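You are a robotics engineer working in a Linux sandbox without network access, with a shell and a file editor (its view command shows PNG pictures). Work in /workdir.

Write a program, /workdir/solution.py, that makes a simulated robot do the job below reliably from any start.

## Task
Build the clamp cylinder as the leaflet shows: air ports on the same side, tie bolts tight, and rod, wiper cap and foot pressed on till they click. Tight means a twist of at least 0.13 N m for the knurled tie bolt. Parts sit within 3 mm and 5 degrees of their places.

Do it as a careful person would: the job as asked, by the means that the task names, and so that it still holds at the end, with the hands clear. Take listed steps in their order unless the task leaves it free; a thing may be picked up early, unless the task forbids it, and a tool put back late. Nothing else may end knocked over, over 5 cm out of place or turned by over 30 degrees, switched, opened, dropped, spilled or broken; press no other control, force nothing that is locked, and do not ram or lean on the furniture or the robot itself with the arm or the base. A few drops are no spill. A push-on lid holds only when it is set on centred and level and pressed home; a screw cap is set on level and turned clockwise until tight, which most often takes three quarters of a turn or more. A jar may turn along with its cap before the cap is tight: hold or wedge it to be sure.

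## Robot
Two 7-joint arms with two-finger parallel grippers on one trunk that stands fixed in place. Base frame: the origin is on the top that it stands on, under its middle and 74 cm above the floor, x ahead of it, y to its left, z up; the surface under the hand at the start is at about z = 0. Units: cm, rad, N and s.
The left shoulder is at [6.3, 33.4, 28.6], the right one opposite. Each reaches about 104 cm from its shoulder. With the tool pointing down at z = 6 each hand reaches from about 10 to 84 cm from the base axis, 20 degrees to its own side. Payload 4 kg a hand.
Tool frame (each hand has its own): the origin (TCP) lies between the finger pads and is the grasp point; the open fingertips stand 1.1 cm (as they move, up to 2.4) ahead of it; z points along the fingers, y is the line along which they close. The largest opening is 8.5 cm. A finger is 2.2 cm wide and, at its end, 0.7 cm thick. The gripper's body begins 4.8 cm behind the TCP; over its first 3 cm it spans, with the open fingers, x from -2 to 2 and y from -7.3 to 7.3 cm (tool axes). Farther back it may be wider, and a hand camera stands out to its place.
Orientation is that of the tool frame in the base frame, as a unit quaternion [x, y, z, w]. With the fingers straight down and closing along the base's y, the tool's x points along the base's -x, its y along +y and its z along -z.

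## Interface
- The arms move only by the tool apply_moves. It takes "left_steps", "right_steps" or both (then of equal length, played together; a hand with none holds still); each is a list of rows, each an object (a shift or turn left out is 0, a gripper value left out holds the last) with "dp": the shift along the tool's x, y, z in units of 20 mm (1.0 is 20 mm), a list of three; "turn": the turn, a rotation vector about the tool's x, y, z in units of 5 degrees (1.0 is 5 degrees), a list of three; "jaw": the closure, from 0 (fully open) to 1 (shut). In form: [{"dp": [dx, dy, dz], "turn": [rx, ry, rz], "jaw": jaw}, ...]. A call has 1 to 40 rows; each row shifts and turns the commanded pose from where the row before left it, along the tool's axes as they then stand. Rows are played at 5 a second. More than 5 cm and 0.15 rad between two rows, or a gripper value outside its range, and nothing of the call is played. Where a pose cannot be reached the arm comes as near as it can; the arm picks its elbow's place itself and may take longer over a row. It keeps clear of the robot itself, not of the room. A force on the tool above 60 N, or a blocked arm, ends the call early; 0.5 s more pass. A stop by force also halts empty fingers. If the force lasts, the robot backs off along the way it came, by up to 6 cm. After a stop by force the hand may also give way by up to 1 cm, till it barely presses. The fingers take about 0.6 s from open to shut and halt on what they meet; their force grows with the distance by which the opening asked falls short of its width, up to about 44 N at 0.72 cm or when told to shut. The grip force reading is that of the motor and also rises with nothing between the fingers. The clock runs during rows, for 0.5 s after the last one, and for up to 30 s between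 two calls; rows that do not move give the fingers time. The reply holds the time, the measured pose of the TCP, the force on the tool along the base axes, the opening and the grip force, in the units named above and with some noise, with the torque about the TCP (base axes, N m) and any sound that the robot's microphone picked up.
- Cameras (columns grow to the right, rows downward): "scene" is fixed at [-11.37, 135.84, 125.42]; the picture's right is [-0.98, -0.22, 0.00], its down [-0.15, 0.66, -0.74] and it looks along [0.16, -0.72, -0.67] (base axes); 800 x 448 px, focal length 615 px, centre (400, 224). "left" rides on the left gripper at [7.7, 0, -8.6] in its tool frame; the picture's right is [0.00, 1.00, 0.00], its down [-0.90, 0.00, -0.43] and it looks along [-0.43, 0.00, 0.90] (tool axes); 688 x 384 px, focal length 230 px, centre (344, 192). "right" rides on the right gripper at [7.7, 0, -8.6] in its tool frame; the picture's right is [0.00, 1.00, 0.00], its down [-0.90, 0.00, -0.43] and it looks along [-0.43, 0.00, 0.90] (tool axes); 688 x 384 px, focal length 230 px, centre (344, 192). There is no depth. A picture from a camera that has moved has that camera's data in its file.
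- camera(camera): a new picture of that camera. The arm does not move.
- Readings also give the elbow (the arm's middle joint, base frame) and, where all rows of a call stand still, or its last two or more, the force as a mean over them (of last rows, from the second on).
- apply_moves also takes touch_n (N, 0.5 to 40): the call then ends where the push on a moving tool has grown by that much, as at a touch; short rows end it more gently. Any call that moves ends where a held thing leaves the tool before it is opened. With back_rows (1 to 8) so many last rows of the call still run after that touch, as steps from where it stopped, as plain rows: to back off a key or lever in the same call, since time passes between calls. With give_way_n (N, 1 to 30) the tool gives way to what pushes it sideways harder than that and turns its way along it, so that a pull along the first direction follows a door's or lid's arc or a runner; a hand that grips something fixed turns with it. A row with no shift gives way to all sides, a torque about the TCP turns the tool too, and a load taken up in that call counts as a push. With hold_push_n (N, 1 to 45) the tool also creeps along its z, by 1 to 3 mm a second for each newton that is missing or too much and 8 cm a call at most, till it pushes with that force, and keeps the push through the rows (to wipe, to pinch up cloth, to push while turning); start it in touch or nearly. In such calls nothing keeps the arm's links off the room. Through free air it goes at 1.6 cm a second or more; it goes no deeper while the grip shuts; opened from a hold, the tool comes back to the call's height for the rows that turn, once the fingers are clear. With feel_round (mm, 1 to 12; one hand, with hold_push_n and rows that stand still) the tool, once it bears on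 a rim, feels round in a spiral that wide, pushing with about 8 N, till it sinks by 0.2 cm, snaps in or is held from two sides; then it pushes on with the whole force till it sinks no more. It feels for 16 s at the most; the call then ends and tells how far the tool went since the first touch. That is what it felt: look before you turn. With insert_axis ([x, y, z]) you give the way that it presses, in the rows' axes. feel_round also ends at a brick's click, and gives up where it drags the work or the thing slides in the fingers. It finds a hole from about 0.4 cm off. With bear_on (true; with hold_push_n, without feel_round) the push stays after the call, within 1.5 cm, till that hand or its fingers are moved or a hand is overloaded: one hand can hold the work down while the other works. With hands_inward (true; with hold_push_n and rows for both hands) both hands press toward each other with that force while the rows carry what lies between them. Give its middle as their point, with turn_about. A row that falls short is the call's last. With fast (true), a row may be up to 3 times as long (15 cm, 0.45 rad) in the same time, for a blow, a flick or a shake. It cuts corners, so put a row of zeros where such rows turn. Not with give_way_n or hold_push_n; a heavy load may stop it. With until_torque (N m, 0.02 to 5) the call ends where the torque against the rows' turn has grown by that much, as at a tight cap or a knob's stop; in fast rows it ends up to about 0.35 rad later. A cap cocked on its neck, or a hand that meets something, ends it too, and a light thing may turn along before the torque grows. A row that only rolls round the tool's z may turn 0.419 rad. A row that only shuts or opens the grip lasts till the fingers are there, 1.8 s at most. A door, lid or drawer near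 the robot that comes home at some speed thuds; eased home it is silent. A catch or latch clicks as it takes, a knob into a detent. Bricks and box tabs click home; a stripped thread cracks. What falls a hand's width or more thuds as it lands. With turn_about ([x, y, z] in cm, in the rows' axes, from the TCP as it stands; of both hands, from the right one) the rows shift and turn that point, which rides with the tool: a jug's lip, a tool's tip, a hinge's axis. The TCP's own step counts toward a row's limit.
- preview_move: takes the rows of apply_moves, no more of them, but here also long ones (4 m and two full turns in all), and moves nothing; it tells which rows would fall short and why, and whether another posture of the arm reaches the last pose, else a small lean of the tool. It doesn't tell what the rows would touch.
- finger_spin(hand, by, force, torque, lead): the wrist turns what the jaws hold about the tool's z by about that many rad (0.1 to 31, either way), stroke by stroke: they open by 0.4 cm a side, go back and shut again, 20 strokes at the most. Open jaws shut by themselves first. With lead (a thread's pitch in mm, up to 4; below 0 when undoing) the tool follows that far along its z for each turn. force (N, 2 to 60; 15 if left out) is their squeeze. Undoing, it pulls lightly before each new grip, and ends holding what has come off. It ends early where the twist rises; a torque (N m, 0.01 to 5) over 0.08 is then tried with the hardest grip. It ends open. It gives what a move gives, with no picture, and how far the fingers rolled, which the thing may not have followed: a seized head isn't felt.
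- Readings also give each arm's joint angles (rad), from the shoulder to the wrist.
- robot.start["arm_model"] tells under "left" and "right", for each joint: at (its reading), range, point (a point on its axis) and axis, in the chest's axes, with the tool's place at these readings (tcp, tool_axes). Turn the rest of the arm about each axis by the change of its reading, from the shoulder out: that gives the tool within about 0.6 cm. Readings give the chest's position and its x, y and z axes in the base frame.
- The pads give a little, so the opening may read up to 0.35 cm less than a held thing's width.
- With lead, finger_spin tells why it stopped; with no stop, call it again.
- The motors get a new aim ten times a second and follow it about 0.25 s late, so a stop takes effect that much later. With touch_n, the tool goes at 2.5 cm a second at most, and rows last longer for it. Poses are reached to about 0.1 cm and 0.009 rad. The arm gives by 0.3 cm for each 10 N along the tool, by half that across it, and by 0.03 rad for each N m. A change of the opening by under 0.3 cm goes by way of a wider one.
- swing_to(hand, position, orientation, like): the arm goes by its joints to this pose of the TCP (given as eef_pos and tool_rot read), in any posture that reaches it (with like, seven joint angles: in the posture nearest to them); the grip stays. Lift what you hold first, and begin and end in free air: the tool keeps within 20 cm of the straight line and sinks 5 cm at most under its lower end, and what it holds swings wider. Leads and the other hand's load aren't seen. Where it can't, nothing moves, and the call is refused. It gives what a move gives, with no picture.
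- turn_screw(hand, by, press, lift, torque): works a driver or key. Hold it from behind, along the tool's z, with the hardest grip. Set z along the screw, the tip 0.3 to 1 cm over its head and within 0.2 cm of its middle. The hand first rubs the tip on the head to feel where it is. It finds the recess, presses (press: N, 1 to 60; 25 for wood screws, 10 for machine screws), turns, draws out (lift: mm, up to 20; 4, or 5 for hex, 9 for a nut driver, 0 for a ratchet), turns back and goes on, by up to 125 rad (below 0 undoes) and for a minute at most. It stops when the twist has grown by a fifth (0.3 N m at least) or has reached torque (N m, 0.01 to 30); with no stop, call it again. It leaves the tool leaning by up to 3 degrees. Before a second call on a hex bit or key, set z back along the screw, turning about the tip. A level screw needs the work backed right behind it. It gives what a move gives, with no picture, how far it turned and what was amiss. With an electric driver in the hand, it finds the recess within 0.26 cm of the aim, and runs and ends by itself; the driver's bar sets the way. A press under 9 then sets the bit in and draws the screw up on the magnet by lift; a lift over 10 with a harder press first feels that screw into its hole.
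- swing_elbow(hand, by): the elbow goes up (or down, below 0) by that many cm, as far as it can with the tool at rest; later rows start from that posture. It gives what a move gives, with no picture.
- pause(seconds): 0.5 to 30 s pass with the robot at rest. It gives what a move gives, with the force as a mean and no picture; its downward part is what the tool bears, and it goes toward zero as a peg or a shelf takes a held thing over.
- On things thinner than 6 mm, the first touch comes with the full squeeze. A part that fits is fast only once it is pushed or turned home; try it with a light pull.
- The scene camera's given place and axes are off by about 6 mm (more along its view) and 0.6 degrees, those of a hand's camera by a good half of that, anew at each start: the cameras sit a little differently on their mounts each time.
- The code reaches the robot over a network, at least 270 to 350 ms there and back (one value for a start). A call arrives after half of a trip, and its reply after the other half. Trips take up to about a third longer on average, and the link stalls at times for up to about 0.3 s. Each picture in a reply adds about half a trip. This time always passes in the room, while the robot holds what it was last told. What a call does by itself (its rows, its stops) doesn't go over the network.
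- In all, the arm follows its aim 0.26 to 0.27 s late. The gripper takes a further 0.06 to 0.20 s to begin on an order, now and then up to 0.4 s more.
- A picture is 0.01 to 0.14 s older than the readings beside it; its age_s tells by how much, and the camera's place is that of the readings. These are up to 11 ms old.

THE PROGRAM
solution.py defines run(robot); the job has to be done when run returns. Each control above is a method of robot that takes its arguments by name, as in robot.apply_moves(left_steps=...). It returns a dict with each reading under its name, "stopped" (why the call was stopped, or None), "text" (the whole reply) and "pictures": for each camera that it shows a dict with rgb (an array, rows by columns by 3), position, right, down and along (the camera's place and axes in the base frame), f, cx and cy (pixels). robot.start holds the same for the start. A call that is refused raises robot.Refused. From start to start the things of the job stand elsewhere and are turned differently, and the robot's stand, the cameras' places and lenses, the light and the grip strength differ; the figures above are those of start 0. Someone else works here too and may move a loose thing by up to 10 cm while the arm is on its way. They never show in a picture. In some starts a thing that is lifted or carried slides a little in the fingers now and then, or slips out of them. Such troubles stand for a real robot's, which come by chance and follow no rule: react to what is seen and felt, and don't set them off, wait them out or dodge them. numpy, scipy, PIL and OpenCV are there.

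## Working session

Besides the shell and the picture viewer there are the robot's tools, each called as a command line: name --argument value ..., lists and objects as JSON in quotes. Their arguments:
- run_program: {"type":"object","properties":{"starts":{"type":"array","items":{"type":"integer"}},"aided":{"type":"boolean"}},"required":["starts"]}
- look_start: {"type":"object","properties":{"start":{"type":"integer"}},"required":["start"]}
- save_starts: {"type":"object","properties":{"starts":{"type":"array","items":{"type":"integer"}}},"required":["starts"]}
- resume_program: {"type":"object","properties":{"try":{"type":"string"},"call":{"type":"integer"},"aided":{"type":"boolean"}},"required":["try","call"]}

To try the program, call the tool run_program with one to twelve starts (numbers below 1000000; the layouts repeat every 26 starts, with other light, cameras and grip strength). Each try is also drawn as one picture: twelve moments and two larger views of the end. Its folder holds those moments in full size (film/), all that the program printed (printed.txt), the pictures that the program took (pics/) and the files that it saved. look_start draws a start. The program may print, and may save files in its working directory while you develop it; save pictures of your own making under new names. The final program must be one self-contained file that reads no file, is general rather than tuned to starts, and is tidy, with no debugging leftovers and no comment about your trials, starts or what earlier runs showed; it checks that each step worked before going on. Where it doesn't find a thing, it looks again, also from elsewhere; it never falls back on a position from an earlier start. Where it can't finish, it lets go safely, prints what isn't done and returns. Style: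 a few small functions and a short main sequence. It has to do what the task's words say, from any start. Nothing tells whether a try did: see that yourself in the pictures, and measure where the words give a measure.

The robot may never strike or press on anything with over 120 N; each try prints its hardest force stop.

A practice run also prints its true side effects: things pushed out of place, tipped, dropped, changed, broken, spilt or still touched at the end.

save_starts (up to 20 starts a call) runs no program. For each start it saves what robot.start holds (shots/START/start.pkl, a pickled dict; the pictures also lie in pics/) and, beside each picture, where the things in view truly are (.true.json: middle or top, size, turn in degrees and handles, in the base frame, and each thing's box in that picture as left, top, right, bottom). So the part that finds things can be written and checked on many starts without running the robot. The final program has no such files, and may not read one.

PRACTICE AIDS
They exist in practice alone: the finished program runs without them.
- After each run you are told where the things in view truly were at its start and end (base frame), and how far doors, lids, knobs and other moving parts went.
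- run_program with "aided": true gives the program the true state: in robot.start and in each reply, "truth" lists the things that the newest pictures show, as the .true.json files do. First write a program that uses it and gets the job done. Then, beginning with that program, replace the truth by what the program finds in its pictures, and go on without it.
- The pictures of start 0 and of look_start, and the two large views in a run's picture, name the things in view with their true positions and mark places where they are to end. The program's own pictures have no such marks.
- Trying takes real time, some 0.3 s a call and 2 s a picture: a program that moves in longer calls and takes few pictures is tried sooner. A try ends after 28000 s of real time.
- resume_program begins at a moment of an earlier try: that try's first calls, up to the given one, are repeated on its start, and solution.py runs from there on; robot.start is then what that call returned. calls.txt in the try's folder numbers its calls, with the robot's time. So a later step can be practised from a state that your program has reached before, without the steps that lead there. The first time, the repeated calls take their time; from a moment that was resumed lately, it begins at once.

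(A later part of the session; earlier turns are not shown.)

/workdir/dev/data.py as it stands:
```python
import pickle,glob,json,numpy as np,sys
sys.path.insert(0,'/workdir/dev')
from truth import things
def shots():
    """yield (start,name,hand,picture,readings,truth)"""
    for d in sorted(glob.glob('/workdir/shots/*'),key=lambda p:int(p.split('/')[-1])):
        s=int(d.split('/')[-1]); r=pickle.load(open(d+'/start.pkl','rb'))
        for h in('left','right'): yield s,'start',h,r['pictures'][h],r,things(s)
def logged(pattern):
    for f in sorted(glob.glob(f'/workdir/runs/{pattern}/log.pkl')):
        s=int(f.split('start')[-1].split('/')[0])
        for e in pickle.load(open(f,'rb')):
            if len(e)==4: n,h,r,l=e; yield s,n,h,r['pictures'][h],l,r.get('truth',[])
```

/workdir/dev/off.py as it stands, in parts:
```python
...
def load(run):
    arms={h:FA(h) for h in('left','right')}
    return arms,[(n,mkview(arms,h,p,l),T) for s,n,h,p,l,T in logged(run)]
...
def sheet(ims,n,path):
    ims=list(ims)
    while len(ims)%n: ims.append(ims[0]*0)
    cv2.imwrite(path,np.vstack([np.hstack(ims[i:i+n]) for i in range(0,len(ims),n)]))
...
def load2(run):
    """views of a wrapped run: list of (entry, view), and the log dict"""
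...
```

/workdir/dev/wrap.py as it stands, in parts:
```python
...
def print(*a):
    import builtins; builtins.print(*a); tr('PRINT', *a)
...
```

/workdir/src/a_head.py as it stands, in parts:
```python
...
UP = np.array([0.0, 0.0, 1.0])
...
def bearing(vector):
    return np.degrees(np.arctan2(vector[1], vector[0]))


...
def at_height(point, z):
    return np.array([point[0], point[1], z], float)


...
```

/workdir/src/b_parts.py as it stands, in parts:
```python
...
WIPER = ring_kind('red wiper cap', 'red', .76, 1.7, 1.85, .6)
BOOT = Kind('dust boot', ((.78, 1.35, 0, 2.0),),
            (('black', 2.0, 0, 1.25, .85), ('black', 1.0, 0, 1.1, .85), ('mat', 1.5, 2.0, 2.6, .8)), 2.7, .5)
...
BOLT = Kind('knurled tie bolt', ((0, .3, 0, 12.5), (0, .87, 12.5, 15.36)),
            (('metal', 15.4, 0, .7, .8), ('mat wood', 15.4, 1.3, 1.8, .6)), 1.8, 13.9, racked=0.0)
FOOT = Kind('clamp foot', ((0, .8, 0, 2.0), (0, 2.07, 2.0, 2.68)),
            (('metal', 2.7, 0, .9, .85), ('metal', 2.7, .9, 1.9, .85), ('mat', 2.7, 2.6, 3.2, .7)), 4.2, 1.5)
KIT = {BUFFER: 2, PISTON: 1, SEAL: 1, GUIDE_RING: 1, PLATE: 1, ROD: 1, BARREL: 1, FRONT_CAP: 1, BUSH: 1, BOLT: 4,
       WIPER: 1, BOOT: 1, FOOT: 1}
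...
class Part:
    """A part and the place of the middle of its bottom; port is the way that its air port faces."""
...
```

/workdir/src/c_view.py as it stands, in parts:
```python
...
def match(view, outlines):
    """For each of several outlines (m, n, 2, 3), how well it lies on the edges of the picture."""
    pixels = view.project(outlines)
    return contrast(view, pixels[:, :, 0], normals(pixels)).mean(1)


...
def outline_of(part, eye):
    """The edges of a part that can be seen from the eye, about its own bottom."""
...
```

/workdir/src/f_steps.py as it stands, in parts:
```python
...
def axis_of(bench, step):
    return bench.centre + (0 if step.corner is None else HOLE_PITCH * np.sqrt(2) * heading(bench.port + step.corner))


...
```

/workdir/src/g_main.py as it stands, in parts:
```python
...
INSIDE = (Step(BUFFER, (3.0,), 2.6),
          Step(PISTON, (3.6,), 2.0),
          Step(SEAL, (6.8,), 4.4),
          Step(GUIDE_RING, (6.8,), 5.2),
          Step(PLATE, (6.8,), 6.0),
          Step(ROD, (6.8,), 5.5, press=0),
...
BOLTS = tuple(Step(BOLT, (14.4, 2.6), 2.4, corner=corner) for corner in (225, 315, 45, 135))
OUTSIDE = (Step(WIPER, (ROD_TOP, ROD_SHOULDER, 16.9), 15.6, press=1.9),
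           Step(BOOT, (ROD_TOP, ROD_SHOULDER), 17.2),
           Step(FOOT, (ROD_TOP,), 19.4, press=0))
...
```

```bash
cd /workdir && cat dev/off.py dev/truth.py dev/mock.py; python3 - <<'E'
import json,glob
for s in (21,):
    for f in sorted(glob.glob(f'shots/{s}/pics/*true.json')):
        T=json.load(open(f)); T=T if isinstance(T,list) else T.get('things',T)
        print(f,[(t['name'],t['centre'][:2]) for t in T if 'front' in t['name']])
E
```

```text
"""offline helpers: exec the src files, fake arms"""
import sys,glob,pickle,numpy as np; sys.path.insert(0,'/workdir/dev')
np.set_printoptions(suppress=True,precision=2,linewidth=170)
from data import *
for _f in sorted(glob.glob('/workdir/src/*.py')): exec(compile(open(_f).read(),_f,'exec'))
NOM=np.r_[Rot.from_matrix(np.array([[0,1,0],[-.9023,0,-.4311],[-.4311,0,.9023]]).T).as_rotvec(),7.7,0,-8.6]
class FA:
    def __init__(s,h): s.side=h; s.mount=NOM.copy()
def mkview(arms,h,p,l):
    a=arms[h]; a.pos=np.array(l[h+'_eef_pos']); a.rot=Rot.from_quat(l[h+'_tool_rot']); a.gap=l[h+'_finger_gap']; return View(a,p)
def load(run):
    arms={h:FA(h) for h in('left','right')}
    return arms,[(n,mkview(arms,h,p,l),T) for s,n,h,p,l,T in logged(run)]
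def draw_on(view,outlines,size=3.2,px=260,centre=None):
    o=np.vstack(outlines); c=o[:,0].mean(0) if centre is None else centre
    u=view.project(c); w=size*view.focal/np.linalg.norm(c-view.eye); k=2*w/px
    im=cv2.warpAffine(view.rgb,np.float32([[k,0,u[0]-w],[0,k,u[1]-w]]),(px,px),flags=cv2.WARP_INVERSE_MAP|cv2.INTER_CUBIC).clip(0,255).astype(np.uint8)[...,::-1].copy()
    for j,o in enumerate(outlines):
        for q in (view.project(o[:,0])-u+w)/k: cv2.circle(im,(int(round(q[0])),int(round(q[1]))),1,((255,0,255),(0,0,255),(255,255,0))[j%3],-1)
    return im
def sheet(ims,n,path):
    ims=list(ims)
    while len(ims)%n: ims.append(ims[0]*0)
    cv2.imwrite(path,np.vstack([np.hstack(ims[i:i+n]) for i in range(0,len(ims),n)]))
def fixture_truth(s): return np.array([*[t['centre'][:2] for t in things(s) if t['name']=='piston'][0],0])+[-6,13.5,0]
def load2(run):
    """views of a wrapped run: list of (entry, view), and the log dict"""
    d=pickle.load(open(f'/workdir/runs/{run}/log2.pkl','rb')); arms={h:FA(h) for h in('left','right')}
    for h in arms: arms[h].mount=d['mounts'][h]
    files=[f for f in sorted(glob.glob(f'/workdir/runs/{run}/pics/*.png'),key=lambda f:int(f.split('/')[-1].split('_')[0])) if not f.split('/')[-1].startswith('000')]
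    assert len(files)==len(d['log']),(len(files),len(d['log']))
    class Lazy(dict):
        def __missing__(e,k):
            a=arms[e['side']]; a.pos=e['pos']; a.rot=Rot.from_quat(e['quat']); e['view']=View(a,dict(e['pic'],rgb=cv2.imread(e['file'])[...,::-1])); return e['view']
    return [Lazy(e,file=f) for e,f in zip(d['log'],files)],d
import json,numpy as np
def things(s):
    d={}
    for c in ['scene','left','right']:
        for th in json.load(open(f'/workdir/shots/{s%26}/pics/000_{c}.true.json'))['things']:
            d[(th['name'],tuple(th['centre']))]=th
    return list(d.values())
"""kinematic mock to check planning on all layouts"""
exec(open('/workdir/dev/off.py').read())
import time
class Mock:
    class Refused(Exception): pass
    def __init__(s,n):
        s.start=pickle.load(open(f'/workdir/shots/{n}/start.pkl','rb')); s.r=dict(s.start); s.t=0; s.bad=[]
    def preview_move(s,**k): return {'text':'ok'}
    def apply_moves(s,**k):
        h='left' if 'left_steps' in k else 'right'; arm=[a for a in s.bench.arms if a.side==h][0]
        p=np.array(s.r[h+'_eef_pos']); R=Rot.from_quat(s.r[h+'_tool_rot']); st=None
        for row in k[h+'_steps']:
            dp=np.array(row.get('dp',[0,0,0]))*2; tu=np.radians(np.array(row.get('turn',[0,0,0]))*5)
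            assert np.linalg.norm(dp)<=5 and (np.linalg.norm(tu)<=.15 or np.abs(tu[:2]).max()==0 and abs(tu[2])<=.419),(dp,tu)
            p=p+R.apply(dp); R=R*Rot.from_rotvec(tu); s.t+=.2
            if not 24.3<np.linalg.norm(arm.wrist(p,R))<72: s.bad.append((h,p.round(),round(np.linalg.norm(arm.wrist(p,R)))))
            if 'jaw' in row:
                g=np.interp(row['jaw'],JAWS[::-1],GAPS[::-1])
                near=[q for q in s.bench.loose if apart(q.pos,p)<1.5 and p[2]<q.pos[2]+q.kind.height+2.5]
                s.r[h+'_finger_gap']=max([g]+[q.kind.width for q in near])
        s.t+=.85
        s.r[h+'_eef_pos']=p; s.r[h+'_tool_rot']=R.as_quat(); s.r['heard']='snap'; s.r['time']=s.t
        yaw=bearing(R.apply([0,1,0]))-90; q=list(s.r[h+'_joint angles']); q[4]=0; q[6]=-arm.outward*np.radians(arm.winding(p,yaw)); s.r[h+'_joint angles']=q
        return dict(s.r,stopped='torque' if 'until_torque' in k else None)
def fake_survey(b,n):
    T=things(n); F=fixture_truth(n); b.centre=F; b.port=180.; b.edges={1:85,-1:68-F[1]}
    K={k.name:k for k in KIT}
    for t in T:
        if t['name'] in K and K[t['name']] not in(BOLT,ROD):
            k=K[t['name']]; b.loose.append(Part(k,at_height(t['centre'],k.rest),t['yaw']-90))
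    P=F+[6,-13.5,0]
    b.loose+=[Part(ROD,P+[0,-6.8,2.6])]+[Part(BOLT,P+[0,-12-4.8*i,0]) for i in range(4)]
    for k in b.missing(): b.loose.append(Part(k,F+[-5,-30-7*len(b.missing()),0]))
    X,Y=GRID[...,0],GRID[...,1]
    cl=((X>47)&(abs(Y-F[1]-5)<21))|(Y<F[1]-68)|(X<-10); rows=np.arange(len(GRID))[:,None]
    depth=(rows-np.maximum.accumulate(rows*~cl))*CELL
    b.clutter=cell_posts(cl,np.minimum(2+2.5*depth,27)); b.rack=cell_posts((abs(X-P[0])<3)&(Y<P[1]+4)&(Y>P[1]-30),4.)
if __name__=='__main__':
  _pick,_ins=pick_up,insert
  for n in map(int,sys.argv[1:]):
    m=Mock(n); out=[]
    def sv(b): m.bench=b; fake_survey(b,n)
    Bench.survey=sv; Arm.look=lambda s:None; locate=lambda *a:True
    def pick_up(b,part,step):
        a=_pick(b,part,step); g=grip_pose(part,a.yaw,a.tilt); c=crowding(np.vstack([b.posts(but=part),ROBOT_POSTS]),part.kind.width+1.6,g,a.rot)
        out.append(part.kind.name.split()[-1][:4]+':'+a.side[0].upper()+('/%d'%a.tilt if a.tilt>3 else '')+('(%.1f)'%c if c>1 else '')); return a
    t=time.time(); run(m); print(n,round(m.t),'cpu',round(time.time()-t),' '.join(out),m.bad[:3])
shots/21/pics/000_left.true.json [('front end cap', [34.8, 49.2])]
shots/21/pics/000_right.true.json [('front end cap', [34.8, 49.2])]
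shots/21/pics/000_scene.true.json [('front end cap', [34.8, 49.2])]
```

```bash
cd /workdir && python3 - <<'E'
import re,glob
for f in sorted(glob.glob('runs/01[45]_*/trace.txt')):
    kind=None;out=[];n=0
    for l in open(f):
        if '==' in l and 'tight' not in l: kind=l.split('==')[1].strip()
        m=re.search(r'over gate (\S+) bottom z (\S+) TRUE d=\[\s*(\S+)\s+(\S+)\s*\] z=\[(\S+), \S+\] yaw=\S+ tilt=(\S+)',l)
        if m:
            n+=1
            _,z,dx,dy,tz,tl=map(float,m.groups())
            if (abs(dx)>.15 or abs(dy)>.15) and 'front' not in kind or abs(z-tz)>.15 or tl>1: out.append(f'{kind[:14]} {dx} {dy} dz={tz-z:.2f} tilt {tl}')
    print(f.split('/')[1], n, out)
E
grep -v lower runs/015_start16/trace.txt | grep "==\|stock" | cut -c1-60 | awk '{printf "%s | ", $0}'
```

```text
014_start16 9 []
014_start21 6 []
014_start4 0 []
014_start9 6 ['piston -0.03 -0.01 dz=-0.17 tilt 1.0']
015_start16 17 ['knurled tie bo -4.98 0.04 dz=-16.42 tilt 0.0']
015_start19 6 ['black guide ri -0.16 -0.03 dz=-0.06 tilt 0.0', 'piston rod 0.21 -0.01 dz=0.03 tilt 0.0']
015_start21 8 ['piston rod 0.0 -0.19 dz=0.04 tilt 0.0']
015_start22 10 []
015_start4 17 ['cylinder barre -0.28 -0.02 dz=-0.02 tilt 0.0', 'knurled tie bo -5.59 0.08 dz=-16.50 tilt 0.0']
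015_start9 17 ['knurled tie bo -0.02 5.61 dz=-16.31 tilt 0.0']
   64.0 stock 10 missing [] centre [ 30.8 -10.    0. ] None  |   119.0 stock 10 missing [] centre [ 30.99 -10.     0.  ] 18 |   119.0 == yellow buffer  |   170.3 == piston  |   196.4 == blue piston seal  |   241.0 == black guide ring  |   267.9 == piston plate  |   308.5 == piston rod  |   342.5 == yellow buffer  |   388.4 == cylinder barrel  |   425.4 == front end cap  |   473.8 == bronze bush  |   510.3 == knurled tie bolt 225 |   557.1 == knurled tie bolt 225 |   675.0 == knurled tie bolt 315 |   795.6 == knurled tie bolt 45 |   919.1 == knurled tie bolt 135 |   965.1 stock 10 missing [] centre [ 30.99 -10.     0.  ] 18 |  1178.5 == tightened 225 595 |  1244.0 == tightened 45 464 |  1315.0 == tightened 315 493 |  1378.3 == tightened 135 472 |  1395.0 == tightened 225 18 |  1412.2 == tightened 45 55 |  1429.1 == tightened 315 18 |  1445.9 == tightened 135 32 |  1445.9 == red wiper cap  |  1490.0 == dust boot  |  1536.8 == clamp foot  | 
```

View /workdir/runs/015_start21/film.png

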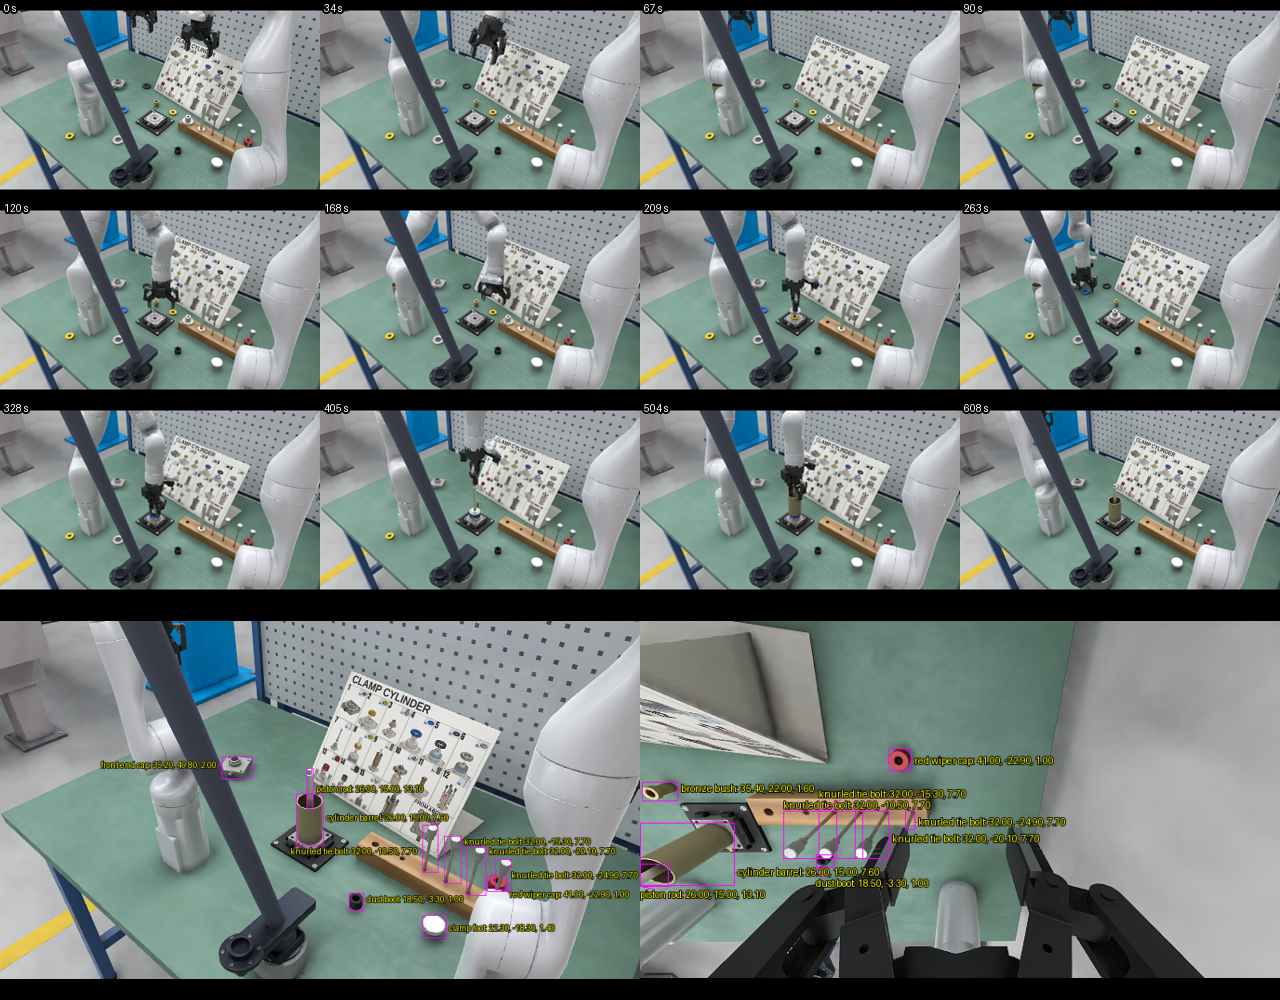

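```bash
cd /workdir
cat > tmp/held.py <<'E'
exec(open('/workdir/dev/off.py').read())
L,d=load2('015_start9'); ims=[]; seen=set()
for e in L:
    if e['tag']=='held' and e['kind'] not in seen:
        seen.add(e['kind']); im=cv2.imread(e['file'])[130:384,217:471]; ims.append(cv2.resize(im,None,fx=1.2,fy=1.2,interpolation=cv2.INTER_CUBIC))
sheet(ims,5,'tmp/a.png')
E
python3 tmp/held.py
```

```text
(no output)
```

View /workdir/tmp/a.png

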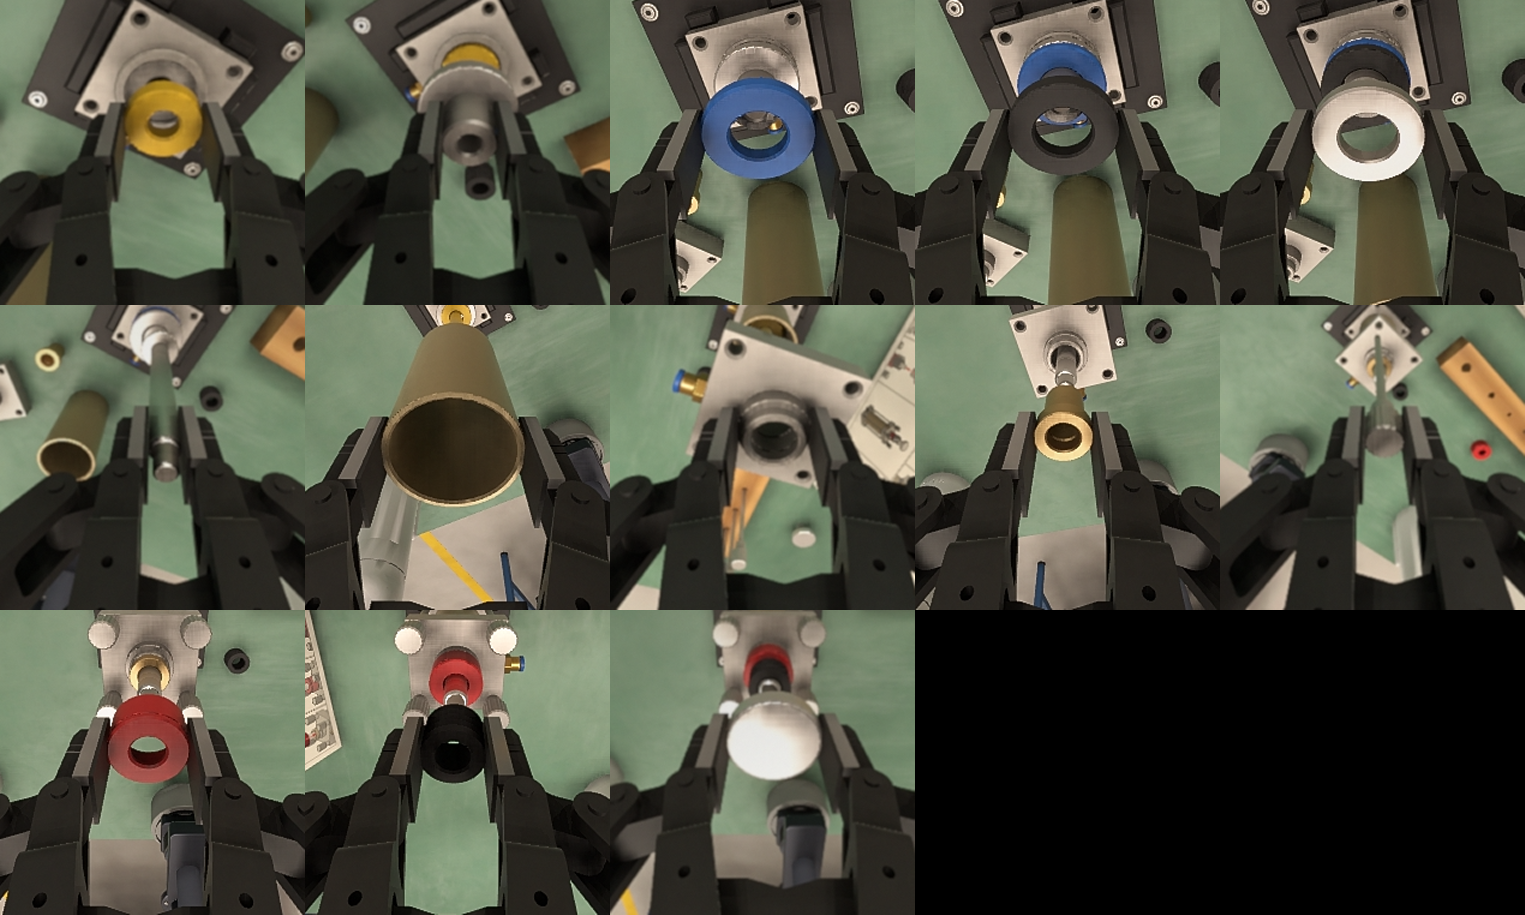

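```bash
cd /workdir && for s in 16 4 9; do echo S$s; grep -A1 "== tightened" runs/015_start$s/trace.txt | grep -v "^--" | sed 's/TRUE//g' | cut -c1-75 | paste - - | cut -c1-130; done; grep "until_torque" runs/015_start16/trace.txt | sed "s/.*0.16} \[[^]]*\]//" | cut -c1-100 | tail -22
```

```text
S16
 1178.5 == tightened 225 595	 1178.5   after  d=[0.06 0.05] z=[1.8, 17.2] yaw=-70.0 tilt=0  d=[-0.59  0.
 1244.0 == tightened 45 464	 1244.0   after  d=[-0.04 -0.05] z=[1.8, 17.2] yaw=5.0 tilt=0  d=[-0.59 -0.
 1315.0 == tightened 315 493	 1315.0   after  d=[-0.04 -0.05] z=[1.8, 17.2] yaw=-107.0 tilt=0  d=[-0.59 
 1378.3 == tightened 135 472	 1378.3   after  d=[-5.54 -0.05] z=[1.8, 17.2] yaw=4.0 tilt=0  d=[-0.59 -0.
 1395.0 == tightened 225 18	 1395.0   after  d=[0.06 0.05] z=[1.8, 17.2] yaw=-69.0 tilt=0  d=[-0.59  0.
 1412.2 == tightened 45 55	 1412.2   after  d=[-0.04 -0.05] z=[1.8, 17.2] yaw=-37.0 tilt=0  d=[-0.59 -
 1429.1 == tightened 315 18	 1429.1   after  d=[-0.04  0.05] z=[1.8, 17.2] yaw=-112.0 tilt=0  d=[-0.59 
 1445.9 == tightened 135 32	 1445.9   after  d=[-5.54 -0.05] z=[1.8, 17.2] yaw=-37.0 tilt=0  d=[-0.59  
S4
 1173.8 == tightened 225 556	 1173.8   after  d=[0.06 0.06] z=[1.8, 17.2] yaw=-56.0 tilt=0  d=[-0.59  0.
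 1237.9 == tightened 45 456	 1237.9   after  d=[-0.04 -0.04] z=[1.8, 17.2] yaw=-61.0 tilt=0  d=[-0.59  
 1308.6 == tightened 315 503	 1308.6   after  d=[-0.04  0.06] z=[1.8, 17.2] yaw=-87.0 tilt=0  d=[-0.59  
 1378.9 == tightened 135 493	 1378.9   after  d=[-5.54 -0.04] z=[1.8, 17.2] yaw=-61.0 tilt=0  d=[-0.59  
 1392.6 == tightened 225 3	 1392.6   after  d=[0.06 0.06] z=[1.8, 17.2] yaw=-55.0 tilt=0  d=[-0.59  0.
 1407.8 == tightened 45 29	 1407.8   after  d=[-0.04 -0.04] z=[1.8, 17.2] yaw=-88.0 tilt=0  d=[-0.69  
 1423.1 == tightened 315 5	 1423.1   after  d=[-0.04  0.06] z=[1.8, 17.2] yaw=-92.0 tilt=0  d=[-0.69  
 1436.5 == tightened 135 8	 1436.5   after  d=[-5.54 -0.04] z=[1.8, 17.2] yaw=-88.0 tilt=0  d=[-0.59  
S9
 1058.2 == tightened 225 586	 1058.2   after  d=[0.05 0.04] z=[1.8, 17.2] yaw=-168.0 tilt=0  d=[-0.61  0
 1130.8 == tightened 45 487	 1130.8   after  d=[-0.06 -0.05] z=[1.8, 17.2] yaw=-61.0 tilt=0  d=[-0.61 -
 1202.3 == tightened 315 496	 1202.3   after  d=[-0.05  0.05] z=[1.8, 17.2] yaw=-59.0 tilt=0  d=[-0.61  
 1273.9 == tightened 135 515	 1273.9   after  d=[0.04 5.54] z=[1.8, 17.2] yaw=-168.0 tilt=0  d=[-0.61 -0
 1288.1 == tightened 225 1	 1288.1   after  d=[0.05 0.04] z=[1.8, 17.2] yaw=-167.0 tilt=0  d=[-0.61 -0
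 1304.0 == tightened 45 45	 1304.0   after  d=[-0.06 -0.05] z=[1.8, 17.2] yaw=-97.0 tilt=0  d=[-0.61 -
 1320.0 == tightened 315 10	 1320.0   after  d=[-0.05  0.05] z=[1.8, 17.2] yaw=-64.0 tilt=0  d=[-0.61 -
 1333.2 == tightened 135 12	 1333.2   after  d=[0.04 5.54] z=[1.8, 17.2] yaw=-167.0 tilt=0  d=[-0.61  0
 -183.0 gap 1.73 27.0 F [-1.2, -0.3, 2.8] Mz 0.07  
 -105.8 gap 1.78 26.3 F [0.6, 0.0, 0.0] Mz -0.04  stopped in row 5 (right hand): the torque grew by 
 -183.0 gap 1.8 26.6 F [-0.5, -1.1, 2.9] Mz 0.02  
 -182.9 gap 1.79 26.9 F [-2.1, -1.8, 0.6] Mz 0.0  
 -183.1 gap 1.78 26.8 F [-1.4, -2.7, 0.1] Mz 0.03  
 -183.0 gap 1.75 26.4 F [0.3, 1.5, 0.6] Mz 0.04  
 -167.3 gap 1.77 27.1 F [-2.3, -1.4, -0.8] Mz -0.05  stopped in row 19 (right hand): the torque grew
 86.9 gap 1.75 26.6 F [2.0, -2.9, -0.1] Mz 0.01  
 87.0 gap 1.78 26.4 F [-2.1, -1.0, 0.9] Mz -0.01  
 87.2 gap 1.81 26.9 F [-2.0, 1.8, 0.6] Mz 0.01  
 87.0 gap 1.79 26.7 F [-2.0, -1.7, 0.5] Mz 0.04  
 87.2 gap 1.76 26.9 F [-0.3, 0.0, 0.1] Mz 0.12  
 -190.2 gap 1.79 26.7 F [-1.1, 2.1, -0.2] Mz -0.08  stopped in row 4 (right hand): the torque grew b
 87.2 gap 1.75 27.1 F [2.9, 1.6, 0.3] Mz 0.01  
 86.7 gap 1.76 26.8 F [1.9, -0.8, -0.2] Mz 0.04  
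 87.2 gap 1.79 26.8 F [3.0, -0.9, 1.8] Mz -0.01  
 86.9 gap 1.8 27.4 F [-1.2, 1.6, -0.3] Mz 0.05  
 -265.2 gap 1.74 27.1 F [1.1, -0.2, -0.1] Mz -0.07  stopped in row 19 (right hand): the torque grew 
 -105.1 gap 1.75 27.3 F [-0.3, -0.3, -0.2] Mz -0.09  stopped in row 5 (right hand): the torque grew 
 -141.6 gap 1.76 26.5 F [0.4, -2.6, -0.4] Mz 0.03  stopped in row 12 (right hand): the torque grew b
 -14.9 gap 1.76 26.8 F [1.0, 2.0, 0.2] Mz -0.07  stopped in row 5 (right hand): the torque grew by t
 -28.6 gap 1.74 27.1 F [-0.1, 1.1, 0.0] Mz -0.04  stopped in row 8 (right hand): the torque grew by 
```

```bash
cd /workdir && tail -30 runs/015_start9/printed.txt | cut -c1-400; ls runs/015_start9 runs/015_start9/film | head -30; python3 - <<'E'
import pickle
d=pickle.load(open('/workdir/runs/015_start9/log2.pkl','rb'))
e=[e for e in d['log'] if e['tag']=='tight'][-1]
print([t for t in e['truth'] if 'bolt' in t['name']][0])
E
```

```text
done
runs/015_start9:
calls.txt
film
film.png
log2.pkl
pics
printed.txt
solution.py
trace.txt

runs/015_start9/film:
00_0s.png
01_47s.png
02_111s.png
03_167s.png
04_237s.png
05_330s.png
06_521s.png
07_736s.png
08_925s.png
09_1086s.png
10_1341s.png
11_1490s.png
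{'name': 'knurled tie bolt', 'centre': [33.8, 7.8, 9.5], 'size': [1.8, 1.8, 15.4], 'yaw': -167.0, 'tilt': 0, 'foot_top_z': [1.8, 17.2]}
```

```bash
cd /workdir && grep -rih "spin\|rolled\|twist" runs/*/printed.txt | cut -c1-400 | sort | uniq | head -12; grep -n "finger_spin" dev/*.py runs/00*/solution.py runs/01[0-3]*/solution.py | cut -c1-220 | head; for f in runs/01[45]*/trace.txt; do echo -n "$f "; grep -m1 "held" $f | awk '{print $6}'; done
```

```text
['fingers rolled: 1.501\nstrokes: 2']
['fingers rolled: 12.008\nstrokes: 5']
['fingers rolled: 3.142\nstrokes: 2\nstopped: the grip shut on nothing']
['fingers rolled: 6.004\nstrokes: 3']
['stopped: the force on the tool changed by as much as was asked; the commanded pose is now the measured one\nfingers rolled: 0.698\nstrokes: 1']
fingers rolled: 0.593
spin 14.8 [28.26 -7.16 18.66] 173.9 [-0.3  1.   0. ] Mz -0.03 2.74 0.1 the twist at the wrist rose to the torque asked for {'fingers rolled': 0.593, 'strokes': 2}
stopped: the twist at the wrist rose to the torque asked for
dev/exp1.py:71:        R.last=robot.finger_spin(hand='right',by=by,torque=.17,lead=2); R.sync(); print(R.pos,R.angles(),R.last['time'],R.last['stopped']);tail(R); show(R.pic('spin'),'knurled tie bolt',at)
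dev/exp2.py:48:                t0=A.last['time']; A.last=robot.finger_spin(hand='right',by=1.6,torque=.17,lead=1); A.sync(); rep(A,'spin',t0)
runs/008_start16/solution.py:147:        R.last=robot.finger_spin(hand='right',by=by,torque=.17,lead=2); R.sync(); print(R.pos,R.angles(),R.last['time'],R.last['stopped']);tail(R); show(R.pic('spin'),'knurled tie bolt',a
runs/008_start42/solution.py:147:        R.last=robot.finger_spin(hand='right',by=by,torque=.17,lead=2); R.sync(); print(R.pos,R.angles(),R.last['time'],R.last['stopped']);tail(R); show(R.pic('spin'),'knurled tie bolt',a
runs/008_start68/solution.py:147:        R.last=robot.finger_spin(hand='right',by=by,torque=.17,lead=2); R.sync(); print(R.pos,R.angles(),R.last['time'],R.last['stopped']);tail(R); show(R.pic('spin'),'knurled tie bolt',a
runs/012_start1/solution.py:169:                t0=A.last['time']; A.last=robot.finger_spin(hand='right',by=1.6,torque=.17,lead=1); A.sync(); rep(A,'spin',t0)
runs/012_start12/solution.py:169:                t0=A.last['time']; A.last=robot.finger_spin(hand='right',by=1.6,torque=.17,lead=1); A.sync(); rep(A,'spin',t0)
runs/012_start15/solution.py:169:                t0=A.last['time']; A.last=robot.finger_spin(hand='right',by=1.6,torque=.17,lead=1); A.sync(); rep(A,'spin',t0)
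runs/012_start16/solution.py:169:                t0=A.last['time']; A.last=robot.finger_spin(hand='right',by=1.6,torque=.17,lead=1); A.sync(); rep(A,'spin',t0)
runs/012_start19/solution.py:169:                t0=A.last['time']; A.last=robot.finger_spin(hand='right',by=1.6,torque=.17,lead=1); A.sync(); rep(A,'spin',t0)
runs/014_start16/trace.txt 26.7
runs/014_start21/trace.txt 35.4
runs/014_start4/trace.txt runs/014_start9/trace.txt 32.9
runs/015_start16/trace.txt 27.1
runs/015_start19/trace.txt 34.3
runs/015_start21/trace.txt 34.7
runs/015_start22/trace.txt 32.6
runs/015_start4/trace.txt 42.9
runs/015_start9/trace.txt 32.3
```

```bash
cd /workdir && sed -n 35,56p dev/exp2.py | cut -c1-260; grep -B8 -A4 "^spin" runs/012_start*/printed.txt | cut -c1-220 | head -40
```

```text
        if i==0:
            for k in range(30):
                A.jaw(jaw_for(1.5))
                raw(A,[{'turn':[0,0,4.75]}]*4+[{}]*2,'stroke')
                t2=show(A.pic('b'),'knurled tie bolt',at); turned=wrap(t['yaw']-t2['yaw']); t=t2
                A.jaw(jaw_for(2.5)); A.move([*at,max(16.3,t['foot_top_z'][1])-.9+2.42],down(yc+48))
                if turned<70: break
            A.jaw(1.0)
            for k in range(16):
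                raw(A,[{'turn':[0,0,1.1]}]+[{}]*2,'nudge')
                if k%4==3: show(A.pic('b'),'knurled tie bolt',at)
        else:
            for k in range(20):
                t0=A.last['time']; A.last=robot.finger_spin(hand='right',by=1.6,torque=.17,lead=1); A.sync(); rep(A,'spin',t0)
                t=show(A.pic('b'),'knurled tie bolt',at); done=A.last['stopped']; 
                if done: print(A.last['text'][-400:])
                A.jaw(jaw_for(2.5)); A.move([*at,max(16.3,t['foot_top_z'][1])-.9+2.42],down(yc+48))
                if done: break
            A.jaw(1.0)
            raw(A,[{'turn':[0,0,.5]}]*30,'until',until_torque=.16); show(A.pic('b'),'knurled tie bolt',at)
            raw(A,[{'turn':[0,0,.5]}]*10,'until',until_torque=.16); show(A.pic('b'),'knurled tie bolt',at)
        A.jaw(jaw_for(2.5)); A.move(A.p+[0,0,7]); A.pic('bolt_after')
runs/012_start42/printed.txt-strokes 11.3 [28.27 -7.29 19.24] -177.3 [ 0.1  0.1 -0.6] Mz -0.02 2.49 0.0  
runs/012_start42/printed.txt-strokes 11.1 [28.23 -7.34 19.12] -177.0 [-0.2  0.  -0.4] Mz 0.02 2.55 0.1  
runs/012_start42/printed.txt-strokes 11.6 [28.28 -7.13 19.01] -176.7 [ 0.1  0.1 -0.4] Mz -0.01 2.55 0.0  
runs/012_start42/printed.txt-strokes 11.7 [28.18 -7.34 19.11] -177.0 [ 0.7 -0.2 -1.5] Mz 0.01 2.55 0.0  
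runs/012_start42/printed.txt-strokes 11.3 [28.29 -7.28 18.88] -177.0 [0.4 0.8 0.2] Mz 0.01 2.55 0.0  
runs/012_start42/printed.txt-strokes 10.9 [28.26 -7.2  18.78] -177.1 [ 0.  -0.3  0.1] Mz -0.03 2.52 0.1  
runs/012_start42/printed.txt-strokes 11.4 [28.24 -7.25 18.84] -177.0 [-0.2 -0.8 -0.5] Mz 0.01 2.52 0.0  
runs/012_start42/printed.txt-   TRUTH [[28.2, -7.2, 9.9], -153.0, 0, [2.2, 17.6]]
runs/012_start42/printed.txt:spin 14.8 [28.26 -7.16 18.66] 173.9 [-0.3  1.   0. ] Mz -0.03 2.74 0.1 the twist at the wrist rose to the torque asked for {'fingers rolled': 0.593, 'strokes': 2}
runs/012_start42/printed.txt-   TRUTH [[28.2, -7.2, 9.9], -174.0, 0, [2.2, 17.6]]
runs/012_start42/printed.txt-6, -0.04, -0.09]
runs/012_start42/printed.txt-right_moment: [0.01, 0.02, -0.03]
runs/012_start42/printed.txt-right_finger_gap: 2.74
```

```bash
cd /workdir && cat > tmp/seat.py <<'E'
exec(open('/workdir/dev/off.py').read())
import collections
K={k.name:k for k in KIT}; R=collections.defaultdict(list); H=collections.defaultdict(list)
for run in ['014_start16','014_start21','014_start9','015_start16','015_start19','015_start21','015_start22','015_start4','015_start9']:
    L,d=load2(run); steps=list(INSIDE+BOLTS+OUTSIDE); b=type('B',(),dict(centre=d['centre'],port=d['port']))
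    i=0
    for e in L:
        if e['tag']=='after':
            st=steps[i]; i+=1; assert st.kind.name==e['kind']
            v=e['view']; z={WIPER:15.4,BOOT:17.3,FOOT:19.5,BOLT:1.95}.get(st.kind,st.seat)
            p=Part(st.kind,at_height(axis_of(b,st),z),d['port']); o=outline_of(p,v.eye)+p.pos
            o=o[o[:,0,2]>=o[:,0,2].max()-.01]
            dz=np.arange(-1,4,.1); m=match(v,o+dz[:,None,None,None]*UP)
            R[(i,st.kind.name)].append('%.1f(%.2f/%.2f)'%(dz[m.argmax()],m.max(),m[abs(dz)<.25].max()))
        if e['tag']=='held':
            v=e['view']; k=K[e['kind']]; p=Part(k,v.pos+v.rot.apply(e['hold']),e['port']+bearing(v.rot.apply([0,1,0]))-90)
            o=outline_of(p,v.eye)+p.pos; dz=np.arange(-1.5,.6,.05); m=match(v,o+dz[:,None,None,None]*UP)
            H[k.name].append('%.2f(%.2f/%.2f)'%(dz[m.argmax()],m.max(),m[abs(dz)<.21].max()))
for k,v in R.items(): print(k,*v)
for k,v in H.items(): print(k,*v[:10])
E
python3 tmp/seat.py
```

```text
(1, 'yellow buffer') -0.1(0.68/0.68) -0.2(0.46/0.46) 0.1(0.62/0.62) -0.0(0.67/0.67) -0.2(0.68/0.68) 0.2(0.65/0.65) -0.1(0.64/0.64) 0.1(0.61/0.61) -0.1(0.61/0.61)
(2, 'piston') -0.0(0.60/0.60) 0.1(0.56/0.56) 0.1(0.44/0.44) -0.0(0.52/0.52) -0.3(0.48/0.47) -0.2(0.61/0.61) -0.0(0.59/0.59) -0.1(0.69/0.69) -0.1(0.46/0.46)
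(3, 'blue piston seal') -0.1(0.51/0.51) -0.1(0.50/0.50) -0.0(0.63/0.63) -0.0(0.50/0.50) -0.2(0.49/0.49) -0.0(0.61/0.61) 0.1(0.52/0.52) -0.2(0.49/0.49) -0.0(0.60/0.60)
(4, 'black guide ring') 0.6(0.47/0.47) 0.7(0.47/0.47) -0.0(0.48/0.48) 0.7(0.48/0.45) 0.6(0.41/0.38) 0.4(0.48/0.48) -0.2(0.41/0.41) -0.2(0.45/0.45) -0.2(0.47/0.47)
(5, 'piston plate') -0.0(0.70/0.70) -0.0(0.63/0.63) 0.1(0.76/0.76) -0.0(0.73/0.73) -0.2(0.59/0.59) -0.1(0.68/0.68) 0.1(0.77/0.77) -0.0(0.73/0.73) -0.0(0.69/0.69)
(6, 'piston rod') -0.0(0.56/0.56) -0.0(0.76/0.76) -0.4(0.64/0.63) -0.2(0.60/0.60) -0.3(0.66/0.65) -0.2(0.76/0.76) -0.4(0.62/0.57) -0.3(0.71/0.68) -0.1(0.64/0.64)
(7, 'yellow buffer') -0.3(0.54/0.53) -0.5(0.56/0.55) -0.4(0.59/0.57) -0.8(0.54/0.46) -0.6(0.57/0.52) -0.5(0.59/0.57)
(8, 'cylinder barrel') 0.2(0.71/0.71) -0.2(0.67/0.67) -0.1(0.75/0.75) -0.1(0.74/0.74) -0.2(0.66/0.66) -0.2(0.69/0.69)
(9, 'front end cap') 0.1(0.73/0.73) -0.0(0.69/0.69) -0.1(0.54/0.54) -0.0(0.67/0.67) -0.2(0.60/0.60)
(10, 'bronze bush') -0.2(0.43/0.43) -0.2(0.49/0.49) -0.1(0.51/0.51) -0.0(0.56/0.56)
(11, 'knurled tie bolt') -0.1(0.42/0.42) -0.0(0.39/0.39) -0.0(0.40/0.40)
(12, 'knurled tie bolt') 0.2(0.69/0.69) -0.0(0.59/0.59) -0.3(0.61/0.59)
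(13, 'knurled tie bolt') -0.1(0.55/0.55) 0.1(0.37/0.37) 0.1(0.37/0.37)
(14, 'knurled tie bolt') -0.1(0.65/0.65) 0.1(0.65/0.65) -0.1(0.54/0.54)
(15, 'red wiper cap') -0.0(0.51/0.51) -0.0(0.50/0.50) -0.1(0.53/0.53)
(16, 'dust boot') 0.1(0.51/0.51) 0.2(0.44/0.44) -0.0(0.57/0.57)
(17, 'clamp foot') -0.2(0.75/0.75) -0.1(0.60/0.60) -0.0(0.58/0.58)
yellow buffer -0.10(0.52/0.52) -0.15(0.48/0.48) 0.00(0.49/0.49) 0.00(0.43/0.43) 0.05(0.46/0.46) -0.05(0.46/0.46) -0.05(0.50/0.50) -0.05(0.49/0.49) 0.00(0.45/0.45) 0.00(0.54/0.54)
piston 0.00(0.44/0.44) -0.10(0.50/0.50) 0.05(0.36/0.36) 0.05(0.47/0.47) -0.05(0.39/0.39) -0.10(0.52/0.52) 0.00(0.45/0.45) -0.10(0.50/0.50) 0.00(0.39/0.39)
blue piston seal -0.15(0.47/0.47) -0.05(0.46/0.46) -0.10(0.46/0.46) -0.10(0.45/0.45) -0.10(0.41/0.41) -0.05(0.48/0.48) 0.00(0.45/0.45) -0.05(0.39/0.39) -0.10(0.43/0.43)
black guide ring -0.10(0.38/0.38) -0.10(0.43/0.43) -0.10(0.37/0.37) -0.10(0.43/0.43) -0.05(0.28/0.28) -0.10(0.46/0.46) -0.10(0.39/0.39) -0.10(0.37/0.37) -0.10(0.39/0.39)
piston plate -0.10(0.57/0.57) -0.10(0.58/0.58) -0.05(0.60/0.60) -0.10(0.61/0.61) -0.10(0.58/0.58) -0.10(0.61/0.61) -0.10(0.59/0.59) 0.05(0.56/0.56) -0.05(0.59/0.59)
piston rod 0.05(0.53/0.53) 0.20(0.58/0.58) 0.00(0.47/0.47) 0.00(0.56/0.56) -0.15(0.48/0.48) -0.20(0.54/0.54) -0.15(0.52/0.52) 0.05(0.57/0.57) -0.25(0.46/0.46)
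cylinder barrel -0.25(0.55/0.55) -0.05(0.57/0.57) -0.20(0.59/0.59) -0.20(0.59/0.59) 0.05(0.39/0.39) -0.25(0.56/0.55)
front end cap -0.05(0.46/0.46) 0.05(0.41/0.41) -0.20(0.34/0.34) 0.05(0.32/0.32) 0.10(0.48/0.48)
bronze bush -0.05(0.47/0.47) -0.05(0.56/0.56) 0.05(0.61/0.61) 0.00(0.61/0.61)
knurled tie bolt 0.25(0.39/0.38) 0.00(0.36/0.36) 0.00(0.36/0.36) 0.00(0.44/0.44) 0.15(0.32/0.32) 0.05(0.30/0.30) 0.05(0.32/0.32) 0.05(0.37/0.37) 0.05(0.40/0.40) 0.15(0.41/0.41)
red wiper cap 0.00(0.53/0.53) -0.05(0.51/0.51) -0.05(0.54/0.54)
dust boot 0.00(0.46/0.46) 0.05(0.45/0.45) 0.10(0.46/0.46)
clamp foot -0.05(0.62/0.62) -0.05(0.44/0.44) -0.20(0.55/0.55)
```

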